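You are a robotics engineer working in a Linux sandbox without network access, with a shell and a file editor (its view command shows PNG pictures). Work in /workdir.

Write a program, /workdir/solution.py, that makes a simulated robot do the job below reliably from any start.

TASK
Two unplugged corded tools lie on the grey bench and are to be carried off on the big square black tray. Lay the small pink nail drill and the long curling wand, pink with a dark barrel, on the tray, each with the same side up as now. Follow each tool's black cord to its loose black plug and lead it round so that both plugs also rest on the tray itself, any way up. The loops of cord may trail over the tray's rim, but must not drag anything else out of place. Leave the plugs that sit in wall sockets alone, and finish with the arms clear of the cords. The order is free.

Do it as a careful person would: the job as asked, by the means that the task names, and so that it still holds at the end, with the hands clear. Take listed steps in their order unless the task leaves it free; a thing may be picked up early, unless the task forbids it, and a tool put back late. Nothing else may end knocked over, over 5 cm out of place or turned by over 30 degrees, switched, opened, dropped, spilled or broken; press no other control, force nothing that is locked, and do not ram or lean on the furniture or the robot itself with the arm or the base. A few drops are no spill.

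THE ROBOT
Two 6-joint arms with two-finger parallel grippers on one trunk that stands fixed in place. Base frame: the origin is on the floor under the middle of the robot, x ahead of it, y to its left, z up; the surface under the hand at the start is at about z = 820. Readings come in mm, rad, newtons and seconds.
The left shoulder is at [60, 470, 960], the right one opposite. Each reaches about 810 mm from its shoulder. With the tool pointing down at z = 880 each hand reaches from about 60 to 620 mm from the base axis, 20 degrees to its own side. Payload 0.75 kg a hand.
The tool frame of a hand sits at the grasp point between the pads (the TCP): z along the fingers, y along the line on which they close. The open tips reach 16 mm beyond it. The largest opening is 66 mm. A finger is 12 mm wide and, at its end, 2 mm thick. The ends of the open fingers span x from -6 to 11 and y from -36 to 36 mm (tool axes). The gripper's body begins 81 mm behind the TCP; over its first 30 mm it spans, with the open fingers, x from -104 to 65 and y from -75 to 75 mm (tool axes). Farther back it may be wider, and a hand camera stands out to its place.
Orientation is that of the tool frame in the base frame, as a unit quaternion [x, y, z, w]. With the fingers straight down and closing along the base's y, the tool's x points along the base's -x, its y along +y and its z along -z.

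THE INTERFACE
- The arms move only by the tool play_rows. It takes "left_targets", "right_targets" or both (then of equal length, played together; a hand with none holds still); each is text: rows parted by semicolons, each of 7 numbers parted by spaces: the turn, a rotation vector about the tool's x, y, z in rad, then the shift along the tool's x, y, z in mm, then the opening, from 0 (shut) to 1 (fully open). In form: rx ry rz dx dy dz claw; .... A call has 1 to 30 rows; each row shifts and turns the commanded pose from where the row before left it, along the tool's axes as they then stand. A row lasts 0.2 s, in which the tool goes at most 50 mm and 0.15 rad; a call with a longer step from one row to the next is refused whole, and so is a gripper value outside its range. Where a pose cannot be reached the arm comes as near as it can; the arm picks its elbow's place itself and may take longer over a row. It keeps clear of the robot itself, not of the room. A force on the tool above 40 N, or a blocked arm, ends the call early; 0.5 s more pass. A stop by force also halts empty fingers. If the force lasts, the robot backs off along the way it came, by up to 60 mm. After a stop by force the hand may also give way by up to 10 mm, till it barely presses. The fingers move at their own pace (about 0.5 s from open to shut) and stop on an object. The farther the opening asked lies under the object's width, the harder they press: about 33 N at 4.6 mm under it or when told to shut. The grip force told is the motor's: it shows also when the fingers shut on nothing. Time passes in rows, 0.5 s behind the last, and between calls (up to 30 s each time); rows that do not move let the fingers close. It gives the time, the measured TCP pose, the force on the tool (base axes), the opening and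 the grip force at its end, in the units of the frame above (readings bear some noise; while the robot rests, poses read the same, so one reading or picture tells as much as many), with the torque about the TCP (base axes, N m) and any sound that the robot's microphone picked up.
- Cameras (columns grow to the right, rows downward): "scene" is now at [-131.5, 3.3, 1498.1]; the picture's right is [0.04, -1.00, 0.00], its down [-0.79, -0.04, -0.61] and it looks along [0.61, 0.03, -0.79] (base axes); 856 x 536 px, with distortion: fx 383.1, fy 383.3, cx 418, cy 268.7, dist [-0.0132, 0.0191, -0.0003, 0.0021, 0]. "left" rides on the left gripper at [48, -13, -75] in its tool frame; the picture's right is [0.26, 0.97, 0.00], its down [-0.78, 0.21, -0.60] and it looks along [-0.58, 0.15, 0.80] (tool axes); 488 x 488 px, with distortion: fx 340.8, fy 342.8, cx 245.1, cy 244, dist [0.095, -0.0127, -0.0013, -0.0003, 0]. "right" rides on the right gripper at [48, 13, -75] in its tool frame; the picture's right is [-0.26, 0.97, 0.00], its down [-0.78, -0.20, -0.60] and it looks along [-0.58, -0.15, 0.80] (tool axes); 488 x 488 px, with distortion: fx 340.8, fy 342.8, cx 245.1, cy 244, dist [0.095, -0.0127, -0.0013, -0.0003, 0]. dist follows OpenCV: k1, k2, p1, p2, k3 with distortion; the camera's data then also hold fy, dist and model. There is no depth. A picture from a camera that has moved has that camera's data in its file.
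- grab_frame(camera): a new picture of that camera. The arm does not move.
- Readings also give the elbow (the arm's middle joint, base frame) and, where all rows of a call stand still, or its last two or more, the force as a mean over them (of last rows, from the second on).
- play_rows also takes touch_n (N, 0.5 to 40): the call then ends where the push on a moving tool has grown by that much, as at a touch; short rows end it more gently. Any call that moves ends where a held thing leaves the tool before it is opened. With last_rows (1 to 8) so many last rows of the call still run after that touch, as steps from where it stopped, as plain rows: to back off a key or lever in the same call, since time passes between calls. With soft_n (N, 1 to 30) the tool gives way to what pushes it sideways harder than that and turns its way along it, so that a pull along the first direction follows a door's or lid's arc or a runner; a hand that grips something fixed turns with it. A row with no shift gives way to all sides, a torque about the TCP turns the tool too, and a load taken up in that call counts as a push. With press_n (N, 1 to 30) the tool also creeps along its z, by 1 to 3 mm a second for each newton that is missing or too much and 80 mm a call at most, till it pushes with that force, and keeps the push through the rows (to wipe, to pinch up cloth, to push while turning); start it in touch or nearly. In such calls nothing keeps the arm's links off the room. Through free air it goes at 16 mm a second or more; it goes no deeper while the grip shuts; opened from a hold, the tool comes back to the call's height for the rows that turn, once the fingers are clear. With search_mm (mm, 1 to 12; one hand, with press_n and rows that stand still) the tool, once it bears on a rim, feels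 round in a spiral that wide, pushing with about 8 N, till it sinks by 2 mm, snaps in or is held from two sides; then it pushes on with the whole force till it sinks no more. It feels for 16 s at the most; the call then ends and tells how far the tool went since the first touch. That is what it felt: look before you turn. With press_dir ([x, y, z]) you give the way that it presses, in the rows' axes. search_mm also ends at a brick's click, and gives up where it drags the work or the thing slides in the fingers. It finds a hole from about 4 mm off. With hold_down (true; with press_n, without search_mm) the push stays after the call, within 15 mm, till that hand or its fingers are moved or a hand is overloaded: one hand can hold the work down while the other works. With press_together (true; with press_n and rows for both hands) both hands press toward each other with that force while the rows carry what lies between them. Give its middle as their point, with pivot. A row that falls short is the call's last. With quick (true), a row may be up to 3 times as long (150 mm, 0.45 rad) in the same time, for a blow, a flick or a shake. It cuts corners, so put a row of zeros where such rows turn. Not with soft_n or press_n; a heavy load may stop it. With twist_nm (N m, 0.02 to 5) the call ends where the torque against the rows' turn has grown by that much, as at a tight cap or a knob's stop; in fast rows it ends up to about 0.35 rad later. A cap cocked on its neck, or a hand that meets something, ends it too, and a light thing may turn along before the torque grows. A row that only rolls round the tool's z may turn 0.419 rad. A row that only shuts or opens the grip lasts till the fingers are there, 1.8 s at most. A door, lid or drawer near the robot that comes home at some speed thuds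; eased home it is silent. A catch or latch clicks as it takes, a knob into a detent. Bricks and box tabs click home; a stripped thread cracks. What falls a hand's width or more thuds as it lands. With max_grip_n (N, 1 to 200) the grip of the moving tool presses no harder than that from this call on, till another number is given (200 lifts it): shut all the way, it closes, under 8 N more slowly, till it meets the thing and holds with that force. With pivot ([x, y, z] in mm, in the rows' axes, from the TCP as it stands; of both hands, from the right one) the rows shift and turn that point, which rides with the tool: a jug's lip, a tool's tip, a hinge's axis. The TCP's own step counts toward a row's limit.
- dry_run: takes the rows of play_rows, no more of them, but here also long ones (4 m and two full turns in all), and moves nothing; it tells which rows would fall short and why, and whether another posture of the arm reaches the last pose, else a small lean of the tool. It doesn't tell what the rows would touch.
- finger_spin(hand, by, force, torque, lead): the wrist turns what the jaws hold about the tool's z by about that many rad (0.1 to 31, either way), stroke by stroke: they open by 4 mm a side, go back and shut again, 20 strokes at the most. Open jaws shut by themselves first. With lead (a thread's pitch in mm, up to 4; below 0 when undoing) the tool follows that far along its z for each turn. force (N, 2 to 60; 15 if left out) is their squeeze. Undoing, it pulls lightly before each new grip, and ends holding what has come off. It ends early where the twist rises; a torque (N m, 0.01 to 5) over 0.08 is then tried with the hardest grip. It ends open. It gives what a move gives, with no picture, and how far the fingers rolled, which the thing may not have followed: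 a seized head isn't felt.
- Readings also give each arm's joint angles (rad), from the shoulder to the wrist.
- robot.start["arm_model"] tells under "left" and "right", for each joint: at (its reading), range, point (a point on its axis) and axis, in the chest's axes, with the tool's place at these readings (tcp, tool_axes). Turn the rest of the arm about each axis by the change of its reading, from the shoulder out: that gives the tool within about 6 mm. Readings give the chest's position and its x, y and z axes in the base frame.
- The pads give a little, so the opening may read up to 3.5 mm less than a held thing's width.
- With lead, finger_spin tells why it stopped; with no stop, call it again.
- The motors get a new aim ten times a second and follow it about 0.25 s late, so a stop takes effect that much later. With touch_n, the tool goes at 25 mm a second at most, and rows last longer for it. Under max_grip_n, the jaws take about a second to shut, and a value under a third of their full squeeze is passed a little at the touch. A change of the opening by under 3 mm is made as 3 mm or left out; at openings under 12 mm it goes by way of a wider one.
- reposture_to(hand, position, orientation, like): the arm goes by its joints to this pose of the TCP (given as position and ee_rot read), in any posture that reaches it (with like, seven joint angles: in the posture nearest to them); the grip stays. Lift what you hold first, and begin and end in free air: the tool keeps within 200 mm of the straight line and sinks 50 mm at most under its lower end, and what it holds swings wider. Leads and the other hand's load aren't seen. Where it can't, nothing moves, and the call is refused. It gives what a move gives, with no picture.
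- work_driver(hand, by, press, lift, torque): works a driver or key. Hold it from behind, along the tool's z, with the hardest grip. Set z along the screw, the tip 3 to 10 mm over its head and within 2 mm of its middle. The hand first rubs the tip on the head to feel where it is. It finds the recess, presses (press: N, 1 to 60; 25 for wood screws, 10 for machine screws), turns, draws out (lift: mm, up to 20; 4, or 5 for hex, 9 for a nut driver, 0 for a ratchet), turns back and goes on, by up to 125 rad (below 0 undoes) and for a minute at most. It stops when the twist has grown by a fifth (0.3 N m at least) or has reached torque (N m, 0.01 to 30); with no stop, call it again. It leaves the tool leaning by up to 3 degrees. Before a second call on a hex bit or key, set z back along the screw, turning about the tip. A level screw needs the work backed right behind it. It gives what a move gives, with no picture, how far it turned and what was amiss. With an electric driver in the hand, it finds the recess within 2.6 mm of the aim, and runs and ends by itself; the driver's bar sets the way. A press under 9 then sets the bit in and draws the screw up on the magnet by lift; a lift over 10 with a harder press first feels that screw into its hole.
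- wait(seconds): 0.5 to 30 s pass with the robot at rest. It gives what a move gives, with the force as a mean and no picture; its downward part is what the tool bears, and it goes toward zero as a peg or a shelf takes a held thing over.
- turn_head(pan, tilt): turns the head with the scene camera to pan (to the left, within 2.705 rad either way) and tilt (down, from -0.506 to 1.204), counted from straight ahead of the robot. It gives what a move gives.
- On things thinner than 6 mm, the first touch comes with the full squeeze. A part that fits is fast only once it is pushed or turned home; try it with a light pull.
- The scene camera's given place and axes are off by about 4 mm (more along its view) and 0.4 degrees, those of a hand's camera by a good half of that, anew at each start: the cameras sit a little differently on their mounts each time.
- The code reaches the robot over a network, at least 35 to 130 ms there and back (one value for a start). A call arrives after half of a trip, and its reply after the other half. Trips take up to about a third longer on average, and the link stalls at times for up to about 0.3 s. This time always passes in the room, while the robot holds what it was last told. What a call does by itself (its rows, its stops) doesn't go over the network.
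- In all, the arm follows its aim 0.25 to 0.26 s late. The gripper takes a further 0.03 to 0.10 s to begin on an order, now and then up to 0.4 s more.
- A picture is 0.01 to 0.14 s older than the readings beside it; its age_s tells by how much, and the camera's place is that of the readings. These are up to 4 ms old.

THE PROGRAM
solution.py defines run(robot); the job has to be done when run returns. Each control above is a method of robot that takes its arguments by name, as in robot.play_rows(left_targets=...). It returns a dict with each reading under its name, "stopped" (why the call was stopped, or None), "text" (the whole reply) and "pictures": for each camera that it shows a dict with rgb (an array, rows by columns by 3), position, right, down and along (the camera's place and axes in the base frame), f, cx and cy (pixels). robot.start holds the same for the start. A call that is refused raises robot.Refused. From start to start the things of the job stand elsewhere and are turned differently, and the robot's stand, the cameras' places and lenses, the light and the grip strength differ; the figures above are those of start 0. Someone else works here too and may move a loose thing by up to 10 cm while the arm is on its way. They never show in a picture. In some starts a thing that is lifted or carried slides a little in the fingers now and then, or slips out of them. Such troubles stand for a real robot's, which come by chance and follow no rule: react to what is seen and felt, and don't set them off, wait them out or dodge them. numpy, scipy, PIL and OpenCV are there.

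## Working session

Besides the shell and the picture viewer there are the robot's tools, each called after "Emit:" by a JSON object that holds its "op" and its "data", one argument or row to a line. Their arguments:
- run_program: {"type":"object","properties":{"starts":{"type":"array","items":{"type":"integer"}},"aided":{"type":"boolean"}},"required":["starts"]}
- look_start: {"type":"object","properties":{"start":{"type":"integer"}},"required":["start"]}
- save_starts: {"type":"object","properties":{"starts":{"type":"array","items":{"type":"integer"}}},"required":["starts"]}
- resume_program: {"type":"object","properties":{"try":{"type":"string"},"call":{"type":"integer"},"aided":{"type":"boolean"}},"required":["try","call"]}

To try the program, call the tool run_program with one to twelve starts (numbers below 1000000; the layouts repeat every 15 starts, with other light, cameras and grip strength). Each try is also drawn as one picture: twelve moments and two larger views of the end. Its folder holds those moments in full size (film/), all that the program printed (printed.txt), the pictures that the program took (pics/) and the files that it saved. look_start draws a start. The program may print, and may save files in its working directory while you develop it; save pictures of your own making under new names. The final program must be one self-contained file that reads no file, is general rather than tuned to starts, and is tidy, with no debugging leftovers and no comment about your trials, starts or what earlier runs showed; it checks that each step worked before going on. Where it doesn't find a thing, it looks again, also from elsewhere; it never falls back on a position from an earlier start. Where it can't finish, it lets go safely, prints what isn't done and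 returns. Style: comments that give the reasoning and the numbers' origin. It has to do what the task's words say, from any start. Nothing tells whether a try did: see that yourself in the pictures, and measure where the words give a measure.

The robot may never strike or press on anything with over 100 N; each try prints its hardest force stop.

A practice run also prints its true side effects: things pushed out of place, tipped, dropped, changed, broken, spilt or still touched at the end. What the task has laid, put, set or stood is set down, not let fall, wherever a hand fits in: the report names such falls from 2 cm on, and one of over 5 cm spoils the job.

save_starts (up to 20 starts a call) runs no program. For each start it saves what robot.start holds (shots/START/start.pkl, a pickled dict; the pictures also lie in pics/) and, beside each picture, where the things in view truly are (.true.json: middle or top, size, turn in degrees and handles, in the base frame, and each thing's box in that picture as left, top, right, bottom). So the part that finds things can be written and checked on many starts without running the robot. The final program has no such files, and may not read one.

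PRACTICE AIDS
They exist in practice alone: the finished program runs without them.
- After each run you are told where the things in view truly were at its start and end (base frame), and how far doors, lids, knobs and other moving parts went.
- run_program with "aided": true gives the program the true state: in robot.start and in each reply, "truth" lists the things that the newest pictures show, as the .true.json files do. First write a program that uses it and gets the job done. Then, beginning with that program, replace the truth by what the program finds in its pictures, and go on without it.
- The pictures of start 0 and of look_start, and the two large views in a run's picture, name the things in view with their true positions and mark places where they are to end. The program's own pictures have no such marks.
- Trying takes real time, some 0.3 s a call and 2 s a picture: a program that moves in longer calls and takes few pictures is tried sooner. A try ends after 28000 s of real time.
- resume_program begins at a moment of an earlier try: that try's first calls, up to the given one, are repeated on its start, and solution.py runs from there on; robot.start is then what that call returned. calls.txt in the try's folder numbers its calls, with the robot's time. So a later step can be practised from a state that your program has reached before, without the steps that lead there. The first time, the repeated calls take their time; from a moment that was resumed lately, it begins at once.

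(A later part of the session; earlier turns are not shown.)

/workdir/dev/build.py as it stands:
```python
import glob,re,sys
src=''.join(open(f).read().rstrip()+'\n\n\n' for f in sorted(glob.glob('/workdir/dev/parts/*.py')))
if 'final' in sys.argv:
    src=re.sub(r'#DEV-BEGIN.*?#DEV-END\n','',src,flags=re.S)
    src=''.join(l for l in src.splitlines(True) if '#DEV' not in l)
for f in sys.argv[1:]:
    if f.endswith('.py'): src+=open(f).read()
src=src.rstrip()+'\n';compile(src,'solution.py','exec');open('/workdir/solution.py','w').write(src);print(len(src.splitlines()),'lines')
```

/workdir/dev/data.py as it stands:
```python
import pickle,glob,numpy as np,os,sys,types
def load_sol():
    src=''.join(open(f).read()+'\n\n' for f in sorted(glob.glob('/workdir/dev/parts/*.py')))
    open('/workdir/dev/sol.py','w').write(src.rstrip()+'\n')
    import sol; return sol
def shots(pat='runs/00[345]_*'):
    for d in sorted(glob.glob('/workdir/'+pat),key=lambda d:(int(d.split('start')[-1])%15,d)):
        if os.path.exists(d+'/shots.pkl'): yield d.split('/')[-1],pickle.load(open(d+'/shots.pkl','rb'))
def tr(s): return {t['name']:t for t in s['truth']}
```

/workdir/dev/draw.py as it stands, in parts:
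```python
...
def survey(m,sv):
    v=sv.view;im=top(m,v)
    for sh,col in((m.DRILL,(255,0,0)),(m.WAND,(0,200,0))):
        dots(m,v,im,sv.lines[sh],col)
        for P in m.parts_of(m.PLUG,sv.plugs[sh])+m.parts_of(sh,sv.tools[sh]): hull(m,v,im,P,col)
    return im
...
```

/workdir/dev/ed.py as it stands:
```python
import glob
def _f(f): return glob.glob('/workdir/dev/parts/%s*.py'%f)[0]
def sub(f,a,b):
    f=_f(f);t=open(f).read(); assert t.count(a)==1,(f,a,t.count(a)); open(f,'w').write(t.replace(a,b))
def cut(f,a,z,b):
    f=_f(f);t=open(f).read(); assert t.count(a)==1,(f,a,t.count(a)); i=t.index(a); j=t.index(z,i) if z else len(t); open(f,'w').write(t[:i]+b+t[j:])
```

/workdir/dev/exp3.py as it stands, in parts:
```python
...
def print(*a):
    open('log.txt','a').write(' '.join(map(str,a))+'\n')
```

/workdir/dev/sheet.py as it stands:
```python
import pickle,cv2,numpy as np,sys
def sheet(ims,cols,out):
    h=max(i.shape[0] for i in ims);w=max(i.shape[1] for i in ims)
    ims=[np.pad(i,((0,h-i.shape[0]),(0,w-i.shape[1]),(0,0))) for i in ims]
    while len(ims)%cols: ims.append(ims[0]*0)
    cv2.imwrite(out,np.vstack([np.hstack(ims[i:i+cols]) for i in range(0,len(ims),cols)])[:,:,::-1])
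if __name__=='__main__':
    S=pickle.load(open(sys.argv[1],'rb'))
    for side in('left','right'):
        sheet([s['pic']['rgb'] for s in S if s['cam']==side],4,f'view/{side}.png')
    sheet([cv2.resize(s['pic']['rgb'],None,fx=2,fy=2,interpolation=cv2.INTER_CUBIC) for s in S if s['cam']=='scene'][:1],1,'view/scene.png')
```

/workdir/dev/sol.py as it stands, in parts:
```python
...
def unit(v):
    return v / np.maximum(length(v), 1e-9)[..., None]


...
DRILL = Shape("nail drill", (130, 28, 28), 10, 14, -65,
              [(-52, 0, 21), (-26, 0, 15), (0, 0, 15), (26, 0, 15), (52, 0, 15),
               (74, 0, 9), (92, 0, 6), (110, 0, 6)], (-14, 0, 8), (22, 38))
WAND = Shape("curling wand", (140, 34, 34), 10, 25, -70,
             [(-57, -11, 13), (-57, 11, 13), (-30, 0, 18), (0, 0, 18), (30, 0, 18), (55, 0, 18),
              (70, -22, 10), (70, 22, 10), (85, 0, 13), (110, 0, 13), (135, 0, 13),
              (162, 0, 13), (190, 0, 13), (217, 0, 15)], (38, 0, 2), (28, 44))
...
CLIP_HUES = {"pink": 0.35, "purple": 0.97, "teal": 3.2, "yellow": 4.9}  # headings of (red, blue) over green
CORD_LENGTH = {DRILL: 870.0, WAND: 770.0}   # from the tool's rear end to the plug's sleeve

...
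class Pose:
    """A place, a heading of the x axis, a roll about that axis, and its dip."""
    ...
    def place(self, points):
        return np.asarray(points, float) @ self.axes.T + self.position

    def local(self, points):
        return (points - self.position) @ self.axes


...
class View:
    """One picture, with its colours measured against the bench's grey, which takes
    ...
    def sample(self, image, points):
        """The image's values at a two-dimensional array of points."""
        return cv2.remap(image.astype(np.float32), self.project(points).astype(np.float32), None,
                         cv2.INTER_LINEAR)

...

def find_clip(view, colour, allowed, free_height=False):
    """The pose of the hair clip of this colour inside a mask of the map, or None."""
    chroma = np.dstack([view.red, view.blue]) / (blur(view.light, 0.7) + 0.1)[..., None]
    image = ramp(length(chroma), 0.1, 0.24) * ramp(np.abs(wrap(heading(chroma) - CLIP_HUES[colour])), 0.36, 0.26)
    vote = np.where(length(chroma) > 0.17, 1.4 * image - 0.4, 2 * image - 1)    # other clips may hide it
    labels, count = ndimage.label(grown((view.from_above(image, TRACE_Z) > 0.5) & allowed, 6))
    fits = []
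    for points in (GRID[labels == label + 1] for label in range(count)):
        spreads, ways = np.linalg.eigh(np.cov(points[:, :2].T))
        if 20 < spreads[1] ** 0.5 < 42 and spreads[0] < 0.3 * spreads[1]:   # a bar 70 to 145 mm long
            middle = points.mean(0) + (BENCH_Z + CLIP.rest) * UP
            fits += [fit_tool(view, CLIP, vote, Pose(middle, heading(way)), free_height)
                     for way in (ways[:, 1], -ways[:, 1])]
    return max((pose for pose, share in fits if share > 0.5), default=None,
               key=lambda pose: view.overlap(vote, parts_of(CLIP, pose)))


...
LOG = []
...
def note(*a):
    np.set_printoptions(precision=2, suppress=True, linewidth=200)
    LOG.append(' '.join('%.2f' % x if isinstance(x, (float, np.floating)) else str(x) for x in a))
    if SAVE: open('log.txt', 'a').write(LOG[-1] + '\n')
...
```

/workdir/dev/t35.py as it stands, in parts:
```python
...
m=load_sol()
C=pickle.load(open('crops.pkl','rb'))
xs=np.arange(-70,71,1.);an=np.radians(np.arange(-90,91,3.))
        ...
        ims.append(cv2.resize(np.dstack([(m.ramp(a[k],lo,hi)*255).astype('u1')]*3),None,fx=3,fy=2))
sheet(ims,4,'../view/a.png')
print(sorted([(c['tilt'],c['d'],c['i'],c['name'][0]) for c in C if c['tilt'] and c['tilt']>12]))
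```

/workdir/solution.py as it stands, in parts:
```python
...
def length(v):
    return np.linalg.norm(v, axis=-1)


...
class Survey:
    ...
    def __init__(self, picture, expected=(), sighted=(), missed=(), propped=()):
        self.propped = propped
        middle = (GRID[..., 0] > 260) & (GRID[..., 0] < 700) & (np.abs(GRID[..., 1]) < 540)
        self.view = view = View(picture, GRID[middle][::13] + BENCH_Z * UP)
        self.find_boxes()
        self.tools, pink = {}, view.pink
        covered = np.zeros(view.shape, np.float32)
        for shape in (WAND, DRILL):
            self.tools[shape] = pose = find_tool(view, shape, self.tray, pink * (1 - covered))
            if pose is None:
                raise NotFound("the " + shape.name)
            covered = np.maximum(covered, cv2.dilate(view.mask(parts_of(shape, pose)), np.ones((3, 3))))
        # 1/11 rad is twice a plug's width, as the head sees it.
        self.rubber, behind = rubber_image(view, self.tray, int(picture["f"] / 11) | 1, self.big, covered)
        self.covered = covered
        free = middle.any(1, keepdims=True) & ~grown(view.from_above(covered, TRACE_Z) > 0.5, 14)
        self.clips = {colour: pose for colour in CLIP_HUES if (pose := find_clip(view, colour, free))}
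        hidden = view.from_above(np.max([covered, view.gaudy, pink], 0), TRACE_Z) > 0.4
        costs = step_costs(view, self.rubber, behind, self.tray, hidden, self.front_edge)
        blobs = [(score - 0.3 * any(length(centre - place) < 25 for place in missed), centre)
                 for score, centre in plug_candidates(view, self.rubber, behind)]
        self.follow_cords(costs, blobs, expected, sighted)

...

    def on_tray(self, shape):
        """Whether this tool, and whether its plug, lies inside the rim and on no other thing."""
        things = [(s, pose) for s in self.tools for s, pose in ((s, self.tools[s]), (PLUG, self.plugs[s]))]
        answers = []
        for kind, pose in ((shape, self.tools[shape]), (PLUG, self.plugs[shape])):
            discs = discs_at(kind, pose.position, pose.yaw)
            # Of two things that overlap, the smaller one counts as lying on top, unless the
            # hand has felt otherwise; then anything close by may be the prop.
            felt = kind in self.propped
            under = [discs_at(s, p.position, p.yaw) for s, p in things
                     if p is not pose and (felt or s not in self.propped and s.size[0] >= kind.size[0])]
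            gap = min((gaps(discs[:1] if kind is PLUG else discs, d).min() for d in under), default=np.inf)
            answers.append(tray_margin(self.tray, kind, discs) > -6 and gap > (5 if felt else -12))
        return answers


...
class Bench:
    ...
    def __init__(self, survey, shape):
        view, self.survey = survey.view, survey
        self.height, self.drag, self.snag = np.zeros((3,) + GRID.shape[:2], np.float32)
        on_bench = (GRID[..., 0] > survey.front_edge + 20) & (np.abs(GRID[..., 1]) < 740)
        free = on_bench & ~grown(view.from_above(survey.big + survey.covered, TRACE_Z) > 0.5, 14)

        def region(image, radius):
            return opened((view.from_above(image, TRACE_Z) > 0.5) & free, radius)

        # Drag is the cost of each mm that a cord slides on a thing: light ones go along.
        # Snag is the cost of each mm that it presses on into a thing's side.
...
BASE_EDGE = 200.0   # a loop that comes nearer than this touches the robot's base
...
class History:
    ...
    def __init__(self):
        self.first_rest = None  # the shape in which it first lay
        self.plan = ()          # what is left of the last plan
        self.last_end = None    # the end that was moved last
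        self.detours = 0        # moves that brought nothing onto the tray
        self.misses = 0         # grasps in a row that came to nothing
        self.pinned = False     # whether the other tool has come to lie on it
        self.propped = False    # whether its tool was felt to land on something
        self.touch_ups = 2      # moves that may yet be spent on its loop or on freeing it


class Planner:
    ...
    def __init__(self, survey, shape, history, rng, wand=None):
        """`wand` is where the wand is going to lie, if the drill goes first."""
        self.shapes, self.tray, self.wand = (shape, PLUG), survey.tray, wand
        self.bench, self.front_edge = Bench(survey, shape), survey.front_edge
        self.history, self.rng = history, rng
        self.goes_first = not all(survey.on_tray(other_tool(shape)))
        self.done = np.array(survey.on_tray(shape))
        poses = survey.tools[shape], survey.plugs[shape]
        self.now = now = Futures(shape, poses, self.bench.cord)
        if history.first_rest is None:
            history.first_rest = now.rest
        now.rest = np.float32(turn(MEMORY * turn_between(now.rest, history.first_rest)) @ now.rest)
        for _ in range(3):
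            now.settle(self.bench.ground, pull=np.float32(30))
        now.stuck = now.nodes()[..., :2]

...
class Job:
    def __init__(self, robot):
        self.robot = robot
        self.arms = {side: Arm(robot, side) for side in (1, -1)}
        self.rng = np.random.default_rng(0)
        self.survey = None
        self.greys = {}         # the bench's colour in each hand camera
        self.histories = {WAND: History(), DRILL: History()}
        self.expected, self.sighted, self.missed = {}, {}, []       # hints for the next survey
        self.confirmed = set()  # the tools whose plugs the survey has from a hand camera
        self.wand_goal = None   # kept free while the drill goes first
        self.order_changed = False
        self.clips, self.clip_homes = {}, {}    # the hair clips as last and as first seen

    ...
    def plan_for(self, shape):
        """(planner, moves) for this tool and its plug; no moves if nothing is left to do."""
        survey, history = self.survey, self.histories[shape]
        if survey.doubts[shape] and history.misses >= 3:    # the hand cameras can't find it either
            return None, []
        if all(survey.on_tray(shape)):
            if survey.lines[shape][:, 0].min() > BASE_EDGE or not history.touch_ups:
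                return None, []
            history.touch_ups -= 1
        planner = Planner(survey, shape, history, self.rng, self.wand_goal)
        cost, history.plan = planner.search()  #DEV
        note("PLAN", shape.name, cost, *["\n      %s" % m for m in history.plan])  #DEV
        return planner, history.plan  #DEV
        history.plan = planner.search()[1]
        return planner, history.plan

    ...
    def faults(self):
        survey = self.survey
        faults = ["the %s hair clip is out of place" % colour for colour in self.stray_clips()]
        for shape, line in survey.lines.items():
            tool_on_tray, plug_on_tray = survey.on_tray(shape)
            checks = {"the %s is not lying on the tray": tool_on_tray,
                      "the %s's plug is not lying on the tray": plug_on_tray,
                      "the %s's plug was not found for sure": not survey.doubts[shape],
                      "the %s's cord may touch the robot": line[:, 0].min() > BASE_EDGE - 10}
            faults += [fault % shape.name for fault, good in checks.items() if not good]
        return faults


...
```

View /workdir/view/a.png

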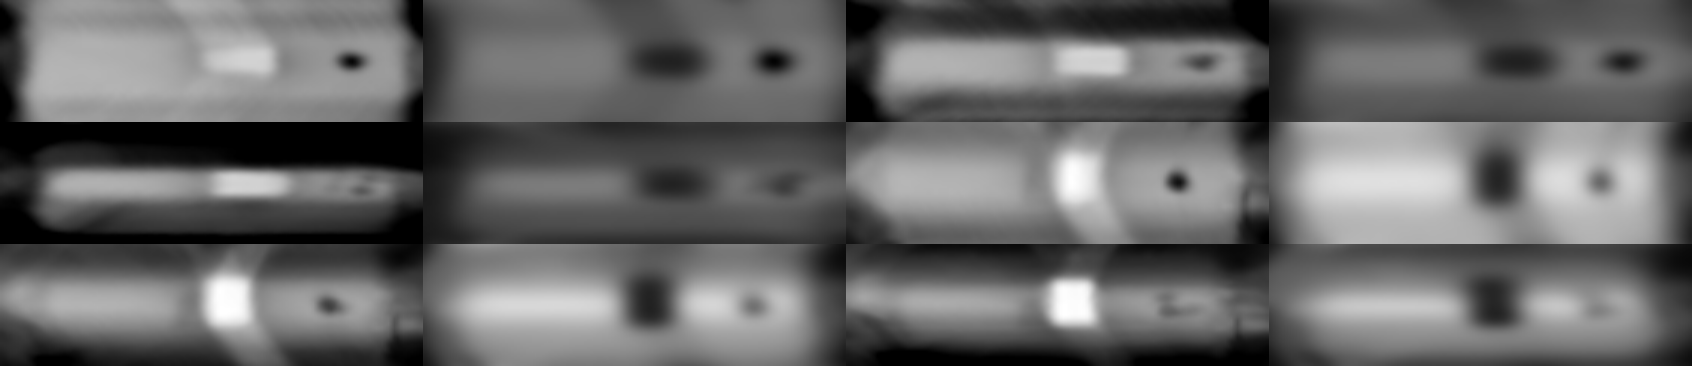

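```bash
cd /workdir/dev && cp -r parts parts_bak15 && cat > e8.py <<'E'
from ed import *
sub('10','''CORD_LENGTH = {''','''TOP_MARKS = {DRILL: ((5, 14), (40, 9)), WAND: ((10, 20), (46, 10))}     # switch, lamp: x and distance to plain pink
CORD_LENGTH = {''')
sub('30','''def find_clip(''','''def roll_of(view, shape, pose):
    """How far a tool is rolled from having its switch and lamp on top, where they show as
    gaps in the pink. Half a turn if they are out of sight."""
    rolls = np.radians(np.arange(-90, 91, 5))
    normals = np.stack([0 * rolls, -np.sin(rolls), np.cos(rolls)], -1)
    score = 0.0
    for x, distance in TOP_MARKS[shape]:
        places = normals[:, None] * shape.size[2] / 2 + np.outer(x + np.array([-3, 0, 3]), (1, 0, 0))
        before, mark, after = (view.sample(view.red, pose.place(places + (d, 0, 0))) for d in (-distance, 0, distance))
        score += (np.minimum(before, after) - mark).max(1)
    score *= normals @ unit(pose.local(view.eye)) > 0
    note("roll", shape.name, np.degrees(rolls[score.argmax()]), score.max())  #DEV
    return rolls[score.argmax()] if score.max() > 0.03 else np.pi


def find_clip(''')
E
python e8.py; cat > t36.py <<'E'
from data import *
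import cv2
from sheet import sheet
m=load_sol()
C=pickle.load(open('crops.pkl','rb'));R=[];ims=[]
for c in C:
    sh=m.WAND if c['name']==m.WAND.name else m.DRILL
    v=m.View(c['pic'],np.zeros((1,3)),c['grey']);P=m.Pose(c['p'][:3],c['p'][3])
    m.roll_of(v,sh,P);r,s=map(float,m.LOG[-1].split()[-2:]);R.append((r,s))
    if abs(r)>=20 or s<.08:
        print(c['d'],c['i'],c['name'],c['tilt'],r,s)
        im=cv2.resize(c['pic']['rgb'][20:100,20:100],(280,280),interpolation=cv2.INTER_CUBIC);cv2.putText(im,'%s %d %.2f'%(c['tilt'],r,s),(2,18),0,.7,(255,0,0),2);ims.append(im)
R=np.array(R);print(np.unique(R[:,0],return_counts=True),np.percentile(R[:,1],[0,1,5,25,50]))
sheet(ims[:28],7,'../view/a.png')
E
python t36.py
```

```text
022_start169 31 nail drill 1 25.0 0.24
022_start169 35 nail drill 1 20.0 0.23
022_start172 10 curling wand 28 20.0 0.17
022_start172 14 curling wand 28 25.0 0.17
022_start172 18 curling wand 27 20.0 0.19
027_start187 20 curling wand None 15.0 0.0
027_start187 24 curling wand None 90.0 -0.0
027_start187 26 curling wand None -15.0 0.01
027_start187 33 curling wand None -80.0 0.21
027_start187 35 curling wand None -85.0 0.2
027_start187 43 curling wand None -90.0 0.04
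027_start187 45 curling wand None 5.0 0.02
027_start187 48 curling wand None -15.0 0.0
027_start187 50 curling wand None 40.0 0.01
027_start187 55 curling wand None -60.0 0.01
027_start187 59 curling wand None -90.0 0.04
027_start187 63 curling wand None -45.0 0.03
027_start187 67 curling wand None -65.0 0.03
012_start59 14 nail drill 0 65.0 0.08
012_start59 18 nail drill 0 60.0 0.09
(array([-90., -85., -80., -65., -60., -45., -15., -10.,  -5.,   0.,   5.,  10.,  15.,  20.,  25.,  40.,  60.,  65.,  90.]), array([  2,   1,   1,   1,   1,   1,   3,   7,  57, 237,  83,  14,   3,   3,   2,   1,   1,   1,   1])) [0.   0.01 0.15 0.23 0.27]
```

View /workdir/view/a.png

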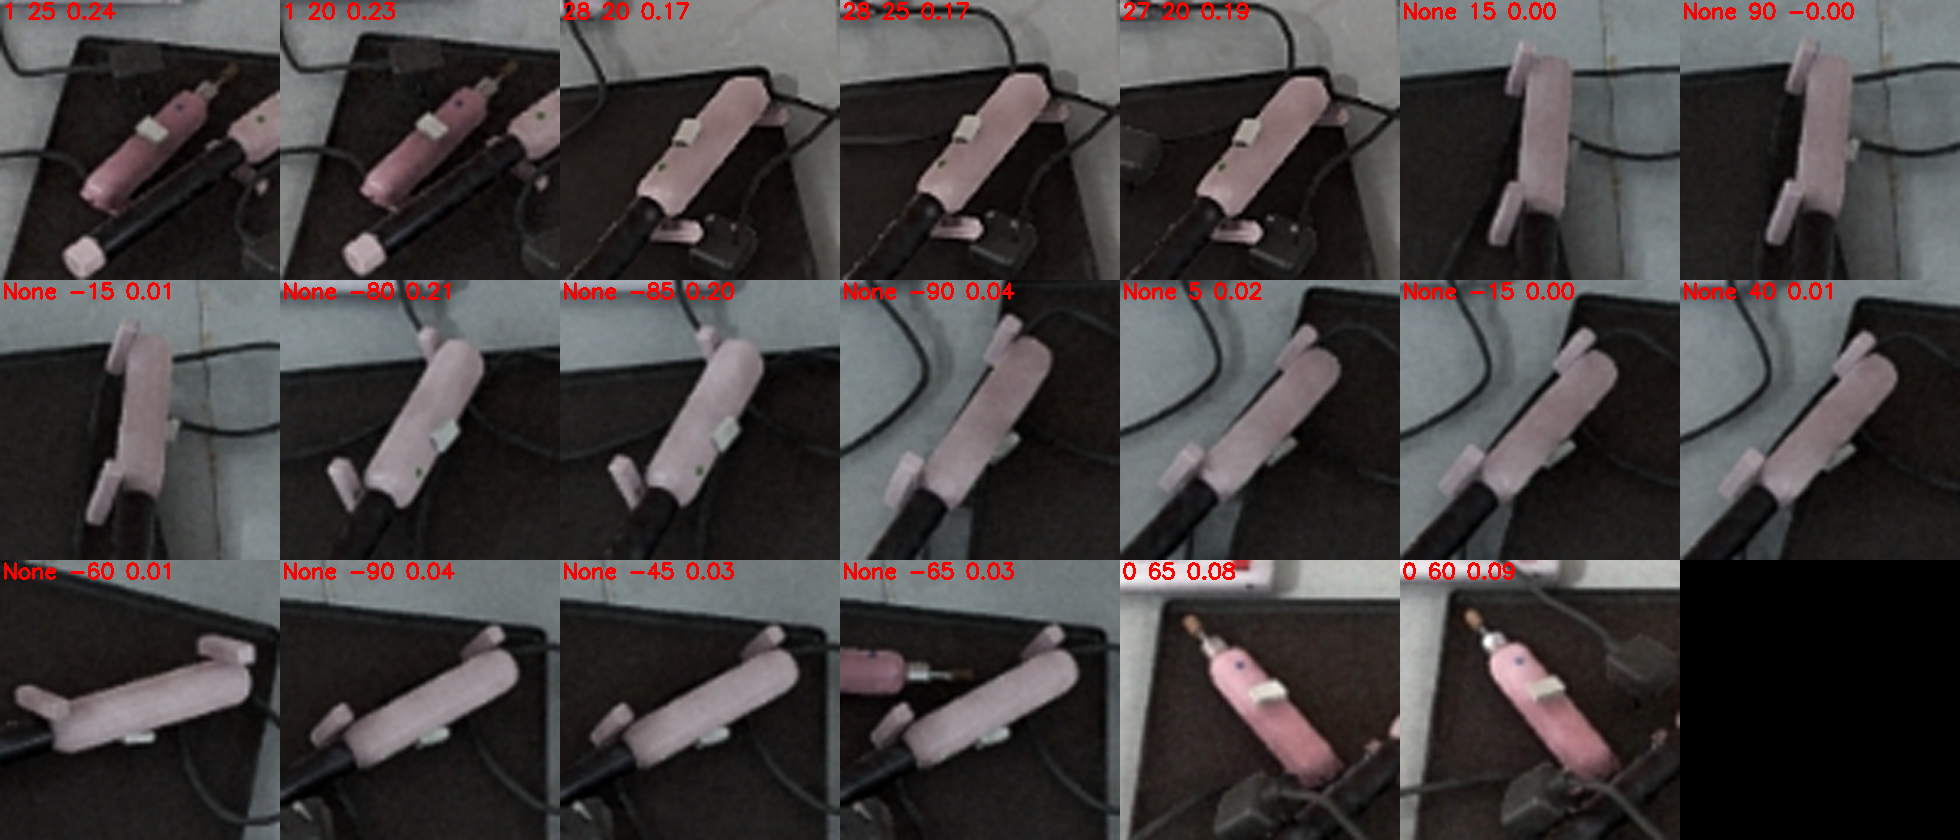

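```bash
cd /workdir/dev && grep -n "def is_astray" -A4 parts/*.py && cat > e9.py <<'E'
from ed import *
sub('30','score.max() > 0.03','score.max() > 0.06')
sub('50','''        # 1/11 rad is''','''        self.rolls = {shape: abs(roll_of(view, shape, pose)) for shape, pose in self.tools.items()}
        # 1/11 rad is''')
sub('50','''    def on_tray(self, shape):''','''    def tilted(self, shape):
        """Whether this tool leans, but less than the half right angle up to which a grip sets it straight."""
        return 0.4 < self.rolls[shape] < 0.8

    def on_tray(self, shape):''')
sub('75','''        self.done = np.array(survey.on_tray(shape))
''','''        self.done = np.array(survey.on_tray(shape))
        self.done[0] &= not (self.done[1] and survey.tilted(shape))     # moving the plug may cure that
''')
sub('90','''            if survey.lines[shape][:, 0].min() > BASE_EDGE or not history.touch_ups:
''','''            flawed = survey.lines[shape][:, 0].min() < BASE_EDGE or survey.tilted(shape)
            if not flawed or not history.touch_ups:
''')
sub('90','''        self.clips, self.clip_homes = {}, {} ''','''        self.tray_home = None   # the tray as first seen
        self.clips, self.clip_homes = {}, {} ''')
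sub('90','''        self.survey = survey
''','''        self.survey, self.tray_home = survey, self.tray_home or survey.tray
''')
sub('90','''        for shape, line in survey.lines.items():
            tool_on''','''        if length(survey.tray.position - self.tray_home.position) > 50:
            faults.append("the tray is over 5 cm from where it stood")
        for shape, line in survey.lines.items():
            tool_on''')
sub('90','''                      "the %s's plug is not lying''','''                      "the %s does not seem to lie the same side up": survey.rolls[shape] < 0.55,
                      "the %s's plug is not lying''')
sub('75','''moves that may yet be spent on its loop or on freeing it''','''moves that may yet be spent on its loop, its tool's tilt or freeing it''')
E
python e9.py && python build.py && wc -l ../solution.py
```

```text
parts/77_clips.py:5:def is_astray(pose, home):
parts/77_clips.py-6-    """The task allows 50 mm and 30 degrees; the head camera may be off by a fifth of that."""
parts/77_clips.py-7-    return length(pose.position - home.position) > 40 or abs(wrap(pose.yaw - home.yaw)) > np.radians(24)
parts/77_clips.py-8-
parts/77_clips.py-9-
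2230 lines
2230 ../solution.py
```

Emit:
{"op": "run_program", "data": {
  "starts": [202,205,198,199,206,208]
}}

```text
start 202: the program ran to its end; ended at 216 s after 73 calls; force stops 0; side effects: none; picture: runs/028_start202/film.png
truly, at the start (base frame, mm): nail drill middle [394.0, 388.0, 834.0], turned -164.0 degrees; serving tray middle [399.0, 112.0, 827.0], turned 9.0 degrees; curling wand middle [360.0, -282.0, 841.0], turned 52.0 degrees; curling wand plug middle [377.0, -443.0, 841.0], turned 115.0 degrees; nail drill plug middle [543.0, 421.0, 841.0], turned 73.0 degrees; curling wand switch middle [306.0, -239.0, 865.0], turned to -12.0 degrees (shut -12.0, open 12.0); nail drill bit middle [300.0, 361.0, 834.0], turned to -0.0 degrees (shut 0.0, open 360.0); nail drill switch middle [397.0, 390.0, 851.0], turned to -12.0 degrees (shut -12.0, open 12.0); curling wand cord middle [444.0, -192.0, 829.0]; nail drill cord middle [592.0, 250.0, 839.0]; colour mixer switch middle [654.0, 143.0, 841.0], turned to -12.0 degrees (shut -12.0, open 12.0); colour mixer paddle middle [712.0, 205.0, 1083.0], turned to 0.0 degrees (shut 0.0, open 360.0)
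truly, at the end (base frame, mm): nail drill middle [344.0, 152.0, 838.0], turned -124.0 degrees; serving tray middle [397.0, 109.0, 827.0], turned 8.0 degrees; curling wand middle [386.0, 79.0, 845.0], turned -38.0 degrees; curling wand plug middle [411.0, 7.0, 845.0], turned 15.0 degrees; nail drill plug middle [292.0, 189.0, 845.0], turned 137.0 degrees; sectioning clip lever middle [530.0, 545.0, 832.0], turned to -0.0 degrees (shut 0.0, open 30.0); colour scale tare button middle [554.0, -430.0, 839.0], slid to -0.0 (shut 0.0, open 2.0); sectioning clip middle [530.0, 545.0, 821.0], turned -93.0 degrees; sectioning clip lever middle [558.0, 545.0, 832.0], turned to -0.0 degrees (shut 0.0, open 30.0); sectioning clip middle [558.0, 545.0, 821.0], turned -91.0 degrees; sectioning clip lever middle [530.0, 655.0, 832.0], turned to -0.0 degrees (shut 0.0, open 30.0); sectioning clip middle [530.0, 655.0, 821.0], turned -92.0 degrees; nail drill switch middle [346.0, 156.0, 855.0], turned to -12.0 degrees (shut -12.0, open 12.0); sectioning clip lever middle [558.0, 655.0, 832.0], turned to -0.0 degrees (shut 0.0, open 30.0); sectioning clip middle [558.0, 655.0, 821.0], turned -85.0 degrees; curling wand switch middle [429.0, 133.0, 869.0], turned to -12.0 degrees (shut -12.0, open 12.0)
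truly, parts that move: curling wand switch turns from -12 (shut) to 12 (open) degrees: -12 at the start, -12 to -12 on the way, -12 at the end; nail drill bit turns from 0 (shut) to 360 (open) degrees: -0 at the start, -0 to -0 on the way, -0 at the end; nail drill switch turns from -12 (shut) to 12 (open) degrees: -12 at the start, -12 to -12 on the way, -12 at the end; colour mixer switch turns from -12 (shut) to 12 (open) degrees: -12 at the start, -12 to -11.8 on the way, -11.8 at the end; colour mixer paddle turns from 0 (shut) to 360 (open) degrees: 0 at the start, 0 to 0 on the way, 0 at the end; sectioning clip lever turns from 0 (shut) to 30 (open) degrees: -0 at the start, -0 to -0 on the way, -0 at the end; sectioning clip lever turns from 0 (shut) to 30 (open) degrees: -0 at the start, -0 to -0 on the way, -0 at the end; sectioning clip lever turns from 0 (shut) to 30 (open) degrees: -0 at the start, -0 to -0 on the way, -0 at the end
Both tools and both plugs lie on the tray.

start 205: the program ran to its end; ended at 260 s after 85 calls; force stops 0; side effects: none; picture: runs/028_start205/film.png
truly, at the start (base frame, mm): nail drill middle [366.0, 445.0, 834.0], turned -108.0 degrees; serving tray middle [443.0, 84.0, 827.0], turned 1.0 degrees; curling wand middle [453.0, -167.0, 841.0], turned -76.0 degrees; curling wand plug middle [442.0, -337.0, 841.0], turned -107.0 degrees; nail drill plug middle [544.0, 456.0, 841.0], turned 13.0 degrees; nail drill bit middle [336.0, 352.0, 834.0], turned to -0.0 degrees (shut 0.0, open 360.0); nail drill switch middle [367.0, 449.0, 851.0], turned to -12.0 degrees (shut -12.0, open 12.0); nail drill cord middle [487.0, 273.0, 833.0]; curling wand switch middle [521.0, -151.0, 865.0],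 turned to -12.0 degrees (shut -12.0, open 12.0); sectioning clip lever middle [530.0, 545.0, 832.0], turned to -0.0 degrees (shut 0.0, open 30.0); colour mixer paddle middle [712.0, 205.0, 1083.0], turned to 0.0 degrees (shut 0.0, open 360.0); sectioning clip middle [530.0, 545.0, 821.0], turned -93.0 degrees; sectioning clip lever middle [558.0, 545.0, 832.0], turned to -0.0 degrees (shut 0.0, open 30.0); sectioning clip middle [558.0, 545.0, 821.0], turned -91.0 degrees; curling wand cord middle [609.0, -275.0, 835.0]; colour mixer switch middle [654.0, 143.0, 841.0], turned to -12.0 degrees (shut -12.0, open 12.0)
truly, at the end (base frame, mm): nail drill middle [411.0, 141.0, 838.0], turned -33.0 degrees; serving tray middle [443.0, 84.0, 827.0], turned 1.0 degrees; curling wand middle [424.0, 54.0, 845.0], turned -122.0 degrees; curling wand plug middle [351.0, -4.0, 845.0], turned -148.0 degrees; nail drill plug middle [517.0, 136.0, 845.0], turned 154.0 degrees; sectioning clip lever middle [530.0, 545.0, 832.0], turned to -0.0 degrees (shut 0.0, open 30.0); colour scale tare button middle [554.0, -430.0, 839.0], slid to -0.0 (shut 0.0, open 2.0); sectioning clip middle [530.0, 545.0, 821.0], turned -93.0 degrees; sectioning clip lever middle [558.0, 545.0, 832.0], turned to -0.0 degrees (shut 0.0, open 30.0); sectioning clip middle [558.0, 545.0, 821.0], turned -91.0 degrees; sectioning clip lever middle [530.0, 655.0, 832.0], turned to -0.0 degrees (shut 0.0, open 30.0); sectioning clip middle [530.0, 655.0, 821.0], turned -92.0 degrees; sectioning clip lever middle [558.0, 655.0, 832.0], turned to -0.0 degrees (shut 0.0, open 30.0); sectioning clip middle [558.0, 655.0, 821.0], turned -85.0 degrees; nail drill switch middle [408.0, 142.0, 855.0], turned to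 -12.0 degrees (shut -12.0, open 12.0); colour scale middle [640.0, -375.0, 829.0], turned -90.0 degrees
truly, parts that move: nail drill bit turns from 0 (shut) to 360 (open) degrees: -0 at the start, -1.9 to -0 on the way, -1.9 at the end; nail drill switch turns from -12 (shut) to 12 (open) degrees: -12 at the start, -12 to -12 on the way, -12 at the end; curling wand switch turns from -12 (shut) to 12 (open) degrees: -12 at the start, -12 to -12 on the way, -12 at the end; sectioning clip lever turns from 0 (shut) to 30 (open) degrees: -0 at the start, -0 to -0 on the way, -0 at the end; colour mixer paddle turns from 0 (shut) to 360 (open) degrees: 0 at the start, 0 to 0 on the way, -0 at the end; sectioning clip lever turns from 0 (shut) to 30 (open) degrees: -0 at the start, -0 to -0 on the way, -0 at the end; colour mixer switch turns from -12 (shut) to 12 (open) degrees: -12 at the start, -12 to -12 on the way, -12 at the end; sectioning clip lever turns from 0 (shut) to 30 (open) degrees: -0 at the start, -0 to -0 on the way, -0 at the end
Both tools and both plugs lie on the tray.

start 198: the program ran to its end; ended at 452 s after 127 calls; force stops 0; side effects: none; picture: runs/028_start198/film.png
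truly, at the start (base frame, mm): nail drill middle [341.0, 296.0, 834.0], turned 92.0 degrees; serving tray middle [439.0, 44.0, 827.0], turned 177.0 degrees; curling wand middle [476.0, -178.0, 841.0], turned -87.0 degrees; curling wand plug middle [471.0, -346.0, 841.0], turned -28.0 degrees; nail drill plug middle [695.0, 342.0, 841.0], turned -94.0 degrees; nail drill switch middle [342.0, 293.0, 851.0], turned to -12.0 degrees (shut -12.0, open 12.0); curling wand switch middle [545.0, -174.0, 865.0], turned to -12.0 degrees (shut -12.0, open 12.0); nail drill bit middle [338.0, 394.0, 834.0], turned to -0.0 degrees (shut 0.0, open 360.0); nail drill cord middle [367.0, 419.0, 823.0]
truly, at the end (base frame, mm): nail drill middle [357.0, 71.0, 839.0], turned 73.0 degrees; serving tray middle [439.0, 45.0, 827.0], turned 177.0 degrees; curling wand middle [475.0, 32.0, 845.0], turned -39.0 degrees; curling wand plug middle [414.0, 61.0, 845.0], turned 7.0 degrees; nail drill plug middle [467.0, 112.0, 845.0], turned 176.0 degrees; sectioning clip lever middle [530.0, 545.0, 832.0], turned to -0.0 degrees (shut 0.0, open 30.0); nail drill cord middle [375.0, 250.0, 829.0]; sectioning clip middle [530.0, 545.0, 821.0], turned -93.0 degrees; colour scale tare button middle [554.0, -430.0, 839.0], slid to -0.0 (shut 0.0, open 2.0); sectioning clip lever middle [558.0, 545.0, 832.0], turned to -0.0 degrees (shut 0.0, open 30.0); sectioning clip middle [558.0, 545.0, 821.0], turned -91.0 degrees; sectioning clip lever middle [530.0, 655.0, 832.0], turned to -0.0 degrees (shut 0.0, open 30.0); sectioning clip middle [530.0, 655.0, 821.0], turned -92.0 degrees; sectioning clip lever middle [558.0, 655.0, 832.0], turned to -0.0 degrees (shut 0.0, open 30.0); nail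 drill bit middle [385.0, 164.0, 839.0], turned to -0.0 degrees (shut 0.0, open 360.0); sectioning clip middle [558.0, 655.0, 821.0], turned -85.0 degrees
truly, parts that move: nail drill switch turns from -12 (shut) to 12 (open) degrees: -12 at the start, -12 to -12 on the way, -12 at the end; curling wand switch turns from -12 (shut) to 12 (open) degrees: -12 at the start, -12 to -12 on the way, -12 at the end; nail drill bit turns from 0 (shut) to 360 (open) degrees: -0 at the start, -0 to -0 on the way, -0 at the end; sectioning clip lever turns from 0 (shut) to 30 (open) degrees: -0 at the start, -0 to -0 on the way, -0 at the end; sectioning clip lever turns from 0 (shut) to 30 (open) degrees: -0 at the start, -0 to -0 on the way, -0 at the end; sectioning clip lever turns from 0 (shut) to 30 (open) degrees: -0 at the start, -0 to -0 on the way, -0 at the end; sectioning clip lever turns from 0 (shut) to 30 (open) degrees: -0 at the start, -0 to -0 on the way, -0 at the end; colour scale tare button slides from 0 (shut) to 2 (open) mm: -0 at the start, -0 to -0 on the way, -0 at the end
Both tools and both plugs lie on the tray.

start 199: the program ran to its end; ended at 358 s after 144 calls; force stops 0; side effects: bench clip was pushed out of place; picture: runs/028_start199/film.png
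truly, at the start (base frame, mm): nail drill middle [444.0, 230.0, 834.0], turned -18.0 degrees; serving tray middle [418.0, -17.0, 827.0], turned 171.0 degrees; curling wand middle [566.0, -336.0, 841.0], turned 88.0 degrees; curling wand plug middle [355.0, -335.0, 841.0], turned -47.0 degrees; nail drill plug middle [611.0, 242.0, 841.0], turned -133.0 degrees; curling wand cord middle [331.0, -199.0, 838.0]; nail drill switch middle [441.0, 230.0, 851.0], turned to -12.0 degrees (shut -12.0, open 12.0); curling wand switch middle [497.0, -334.0, 865.0], turned to -12.0 degrees (shut -12.0, open 12.0); nail drill bit middle [537.0, 199.0, 834.0], turned to -0.0 degrees (shut 0.0, open 360.0); colour mixer paddle middle [712.0, 105.0, 1083.0], turned to 0.0 degrees (shut 0.0, open 360.0); colour mixer switch middle [654.0, 43.0, 841.0], turned to -12.0 degrees (shut -12.0, open 12.0)
truly, at the end (base frame, mm): nail drill middle [455.0, 54.0, 839.0], turned -33.0 degrees; serving tray middle [418.0, -17.0, 827.0], turned 172.0 degrees; curling wand middle [416.0, -16.0, 845.0], turned -146.0 degrees; curling wand plug middle [333.0, -100.0, 844.0], turned 121.0 degrees; nail drill plug middle [334.0, 8.0, 845.0], turned -180.0 degrees; sectioning clip lever middle [478.0, 444.0, 832.0], turned to -0.0 degrees (shut 0.0, open 30.0); sectioning clip middle [478.0, 444.0, 821.0], turned -80.0 degrees; sectioning clip lever middle [530.0, 445.0, 832.0], turned to -0.0 degrees (shut 0.0, open 30.0); colour scale tare button middle [554.0, -530.0, 839.0], slid to -0.0 (shut 0.0, open 2.0); sectioning clip middle [530.0, 445.0, 821.0], turned -93.0 degrees; sectioning clip lever middle [558.0, 445.0, 832.0], turned to -0.0 degrees (shut 0.0, open 30.0); sectioning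 clip middle [558.0, 445.0, 821.0], turned -91.0 degrees; sectioning clip lever middle [561.0, 565.0, 832.0], turned to -0.0 degrees (shut 0.0, open 30.0); sectioning clip middle [561.0, 565.0, 821.0], turned -83.0 degrees; curling wand cord middle [352.0, -192.0, 837.0]; nail drill cord middle [428.0, 217.0, 834.0]
truly, parts that move: nail drill switch turns from -12 (shut) to 12 (open) degrees: -12 at the start, -12 to -12 on the way, -12 at the end; curling wand switch turns from -12 (shut) to 12 (open) degrees: -12 at the start, -12 to -12 on the way, -12 at the end; nail drill bit turns from 0 (shut) to 360 (open) degrees: -0 at the start, -0 to -0 on the way, 0 at the end; colour mixer paddle turns from 0 (shut) to 360 (open) degrees: 0 at the start, 0 to 0 on the way, 0 at the end; colour mixer switch turns from -12 (shut) to 12 (open) degrees: -12 at the start, -12 to -12 on the way, -12 at the end; sectioning clip lever turns from 0 (shut) to 30 (open) degrees: -0 at the start, -0 to -0 on the way, -0 at the end; sectioning clip lever turns from 0 (shut) to 30 (open) degrees: -0 at the start, -0 to -0 on the way, -0 at the end; sectioning clip lever turns from 0 (shut) to 30 (open) degrees: -0 at the start, -0 to -0 on the way, -0 at the end
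Not done: the teal hair clip is out of place

start 206: the program ran to its end; ended at 281 s after 117 calls; force stops 0; side effects: none; picture: runs/028_start206/film.png
truly, at the start (base frame, mm): nail drill middle [416.0, 317.0, 834.0], turned 95.0 degrees; serving tray middle [398.0, 46.0, 827.0], turned 173.0 degrees; curling wand middle [527.0, -258.0, 841.0], turned -90.0 degrees; curling wand plug middle [434.0, -334.0, 841.0], turned -91.0 degrees; nail drill plug middle [638.0, 377.0, 841.0], turned -170.0 degrees; nail drill switch middle [417.0, 314.0, 851.0], turned to -12.0 degrees (shut -12.0, open 12.0); nail drill bit middle [407.0, 415.0, 834.0], turned to -0.0 degrees (shut 0.0, open 360.0); colour mixer paddle middle [662.0, 155.0, 1083.0], turned to 0.0 degrees (shut 0.0, open 360.0); nail drill cord middle [395.0, 452.0, 828.0]; colour mixer switch middle [604.0, 93.0, 841.0], turned to -12.0 degrees (shut -12.0, open 12.0); curling wand switch middle [596.0, -258.0, 865.0], turned to -12.0 degrees (shut -12.0, open 12.0); sectioning clip lever middle [480.0, 495.0, 832.0], turned to -0.0 degrees (shut 0.0, open 30.0); sectioning clip middle [480.0, 495.0, 821.0], turned -93.0 degrees; sectioning clip lever middle [508.0, 495.0, 832.0], turned to -0.0 degrees (shut 0.0, open 30.0); sectioning clip middle [508.0, 495.0, 821.0], turned -91.0 degrees; curling wand cord middle [567.0, -371.0, 837.0]
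truly, at the end (base frame, mm): nail drill middle [356.0, 120.0, 838.0], turned 12.0 degrees; serving tray middle [396.0, 43.0, 827.0], turned 174.0 degrees; curling wand middle [372.0, 52.0, 845.0], turned -58.0 degrees; curling wand plug middle [425.0, -56.0, 845.0], turned -56.0 degrees; nail drill plug middle [476.0, 9.0, 845.0], turned 123.0 degrees; sectioning clip lever middle [480.0, 495.0, 832.0], turned to -0.0 degrees (shut 0.0, open 30.0); colour scale tare button middle [504.0, -480.0, 839.0], slid to -0.0 (shut 0.0, open 2.0); sectioning clip middle [480.0, 495.0, 821.0], turned -93.0 degrees; sectioning clip lever middle [508.0, 495.0, 832.0], turned to -0.0 degrees (shut 0.0, open 30.0); sectioning clip lever middle [465.0, 610.0, 832.0], turned to -0.0 degrees (shut 0.0, open 30.0); sectioning clip middle [508.0, 495.0, 821.0], turned -91.0 degrees; sectioning clip middle [465.0, 610.0, 821.0], turned -92.0 degrees; sectioning clip lever middle [505.0, 637.0, 832.0], turned to -0.0 degrees (shut 0.0, open 30.0); sectioning clip middle [505.0, 637.0, 821.0], turned -85.0 degrees; nail drill cord middle [450.0, 242.0, 836.0]; colour scale middle [590.0, -425.0, 829.0], turned -90.0 degrees
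truly, parts that move: nail drill switch turns from -12 (shut) to 12 (open) degrees: -12 at the start, -12 to -12 on the way, -12 at the end; nail drill bit turns from 0 (shut) to 360 (open) degrees: -0 at the start, -0 to -0 on the way, 0 at the end; colour mixer paddle turns from 0 (shut) to 360 (open) degrees: 0 at the start, 0 to 0 on the way, 0 at the end; colour mixer switch turns from -12 (shut) to 12 (open) degrees: -12 at the start, -12 to -12 on the way, -12 at the end; curling wand switch turns from -12 (shut) to 12 (open) degrees: -12 at the start, -12 to -12 on the way, -12 at the end; sectioning clip lever turns from 0 (shut) to 30 (open) degrees: -0 at the start, -0 to -0 on the way, -0 at the end; sectioning clip lever turns from 0 (shut) to 30 (open) degrees: -0 at the start, -0 to -0 on the way, -0 at the end; sectioning clip lever turns from 0 (shut) to 30 (open) degrees: -0 at the start, -0 to -0 on the way, -0 at the end
Both tools and both plugs lie on the tray.

start 208: the program ran to its end; ended at 302 s after 123 calls; force stops 0; side effects: bench clip tipped; bench clip tipped; bench clip was pushed out of place; bench clip was pushed out of place; picture: runs/028_start208/film.png
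truly, at the start (base frame, mm): nail drill middle [290.0, 289.0, 834.0], turned 155.0 degrees; serving tray middle [395.0, 33.0, 827.0], turned 3.0 degrees; curling wand middle [395.0, -295.0, 841.0], turned -173.0 degrees; curling wand plug middle [284.0, -254.0, 839.0], turned 28.0 degrees; nail drill plug middle [646.0, 369.0, 841.0], turned -107.0 degrees; nail drill switch middle [293.0, 288.0, 851.0], turned to -12.0 degrees (shut -12.0, open 12.0); nail drill bit middle [202.0, 330.0, 834.0], turned to 0.0 degrees (shut 0.0, open 360.0); colour mixer paddle middle [662.0, 155.0, 1083.0], turned to 0.0 degrees (shut 0.0, open 360.0); curling wand switch middle [403.0, -364.0, 865.0], turned to -12.0 degrees (shut -12.0, open 12.0); nail drill cord middle [332.0, 397.0, 827.0]; colour mixer switch middle [604.0, 93.0, 841.0], turned to -12.0 degrees (shut -12.0, open 12.0)
truly, at the end (base frame, mm): nail drill middle [439.0, 133.0, 838.0], turned 165.0 degrees; serving tray middle [395.0, 33.0, 827.0], turned 3.0 degrees; curling wand middle [364.0, 40.0, 845.0], turned -139.0 degrees; curling wand plug middle [327.0, -54.0, 845.0], turned 44.0 degrees; nail drill plug middle [496.0, 18.0, 845.0], turned 175.0 degrees; colour scale tare button middle [504.0, -480.0, 839.0], slid to -0.0 (shut 0.0, open 2.0); sectioning clip lever middle [495.0, 533.0, 826.0], turned to -0.0 degrees (shut 0.0, open 30.0); sectioning clip middle [505.0, 534.0, 827.0], turned -89.0 degrees; sectioning clip lever middle [480.0, 605.0, 832.0], turned to -0.0 degrees (shut 0.0, open 30.0); sectioning clip middle [480.0, 605.0, 821.0], turned -92.0 degrees; curling wand cord middle [365.0, -241.0, 835.0]; sectioning clip lever middle [513.0, 625.0, 832.0], turned to -0.0 degrees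 (shut 0.0, open 30.0); sectioning clip middle [513.0, 625.0, 821.0], turned -76.0 degrees; colour scale middle [590.0, -425.0, 829.0], turned -90.0 degrees; sectioning clip middle [496.0, 264.0, 826.0], turned -82.0 degrees; sectioning clip lever middle [506.0, 265.0, 826.0], turned to -0.0 degrees (shut 0.0, open 30.0)
truly, parts that move: nail drill switch turns from -12 (shut) to 12 (open) degrees: -12 at the start, -12 to -12 on the way, -12 at the end; nail drill bit turns from 0 (shut) to 360 (open) degrees: 0 at the start, 0 to 0 on the way, 0 at the end; colour mixer paddle turns from 0 (shut) to 360 (open) degrees: 0 at the start, 0 to 0 on the way, 0 at the end; curling wand switch turns from -12 (shut) to 12 (open) degrees: -12 at the start, -12 to -12 on the way, -12 at the end; colour mixer switch turns from -12 (shut) to 12 (open) degrees: -12 at the start, -12 to -12 on the way, -12 at the end; sectioning clip lever turns from 0 (shut) to 30 (open) degrees: -0 at the start, -0 to -0 on the way, -0 at the end; sectioning clip lever turns from 0 (shut) to 30 (open) degrees: -0 at the start, -0 to -0 on the way, -0 at the end; sectioning clip lever turns from 0 (shut) to 30 (open) degrees: -0 at the start, -0 to -0 on the way, -0 at the end
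Not done: the pink hair clip is out of place
```

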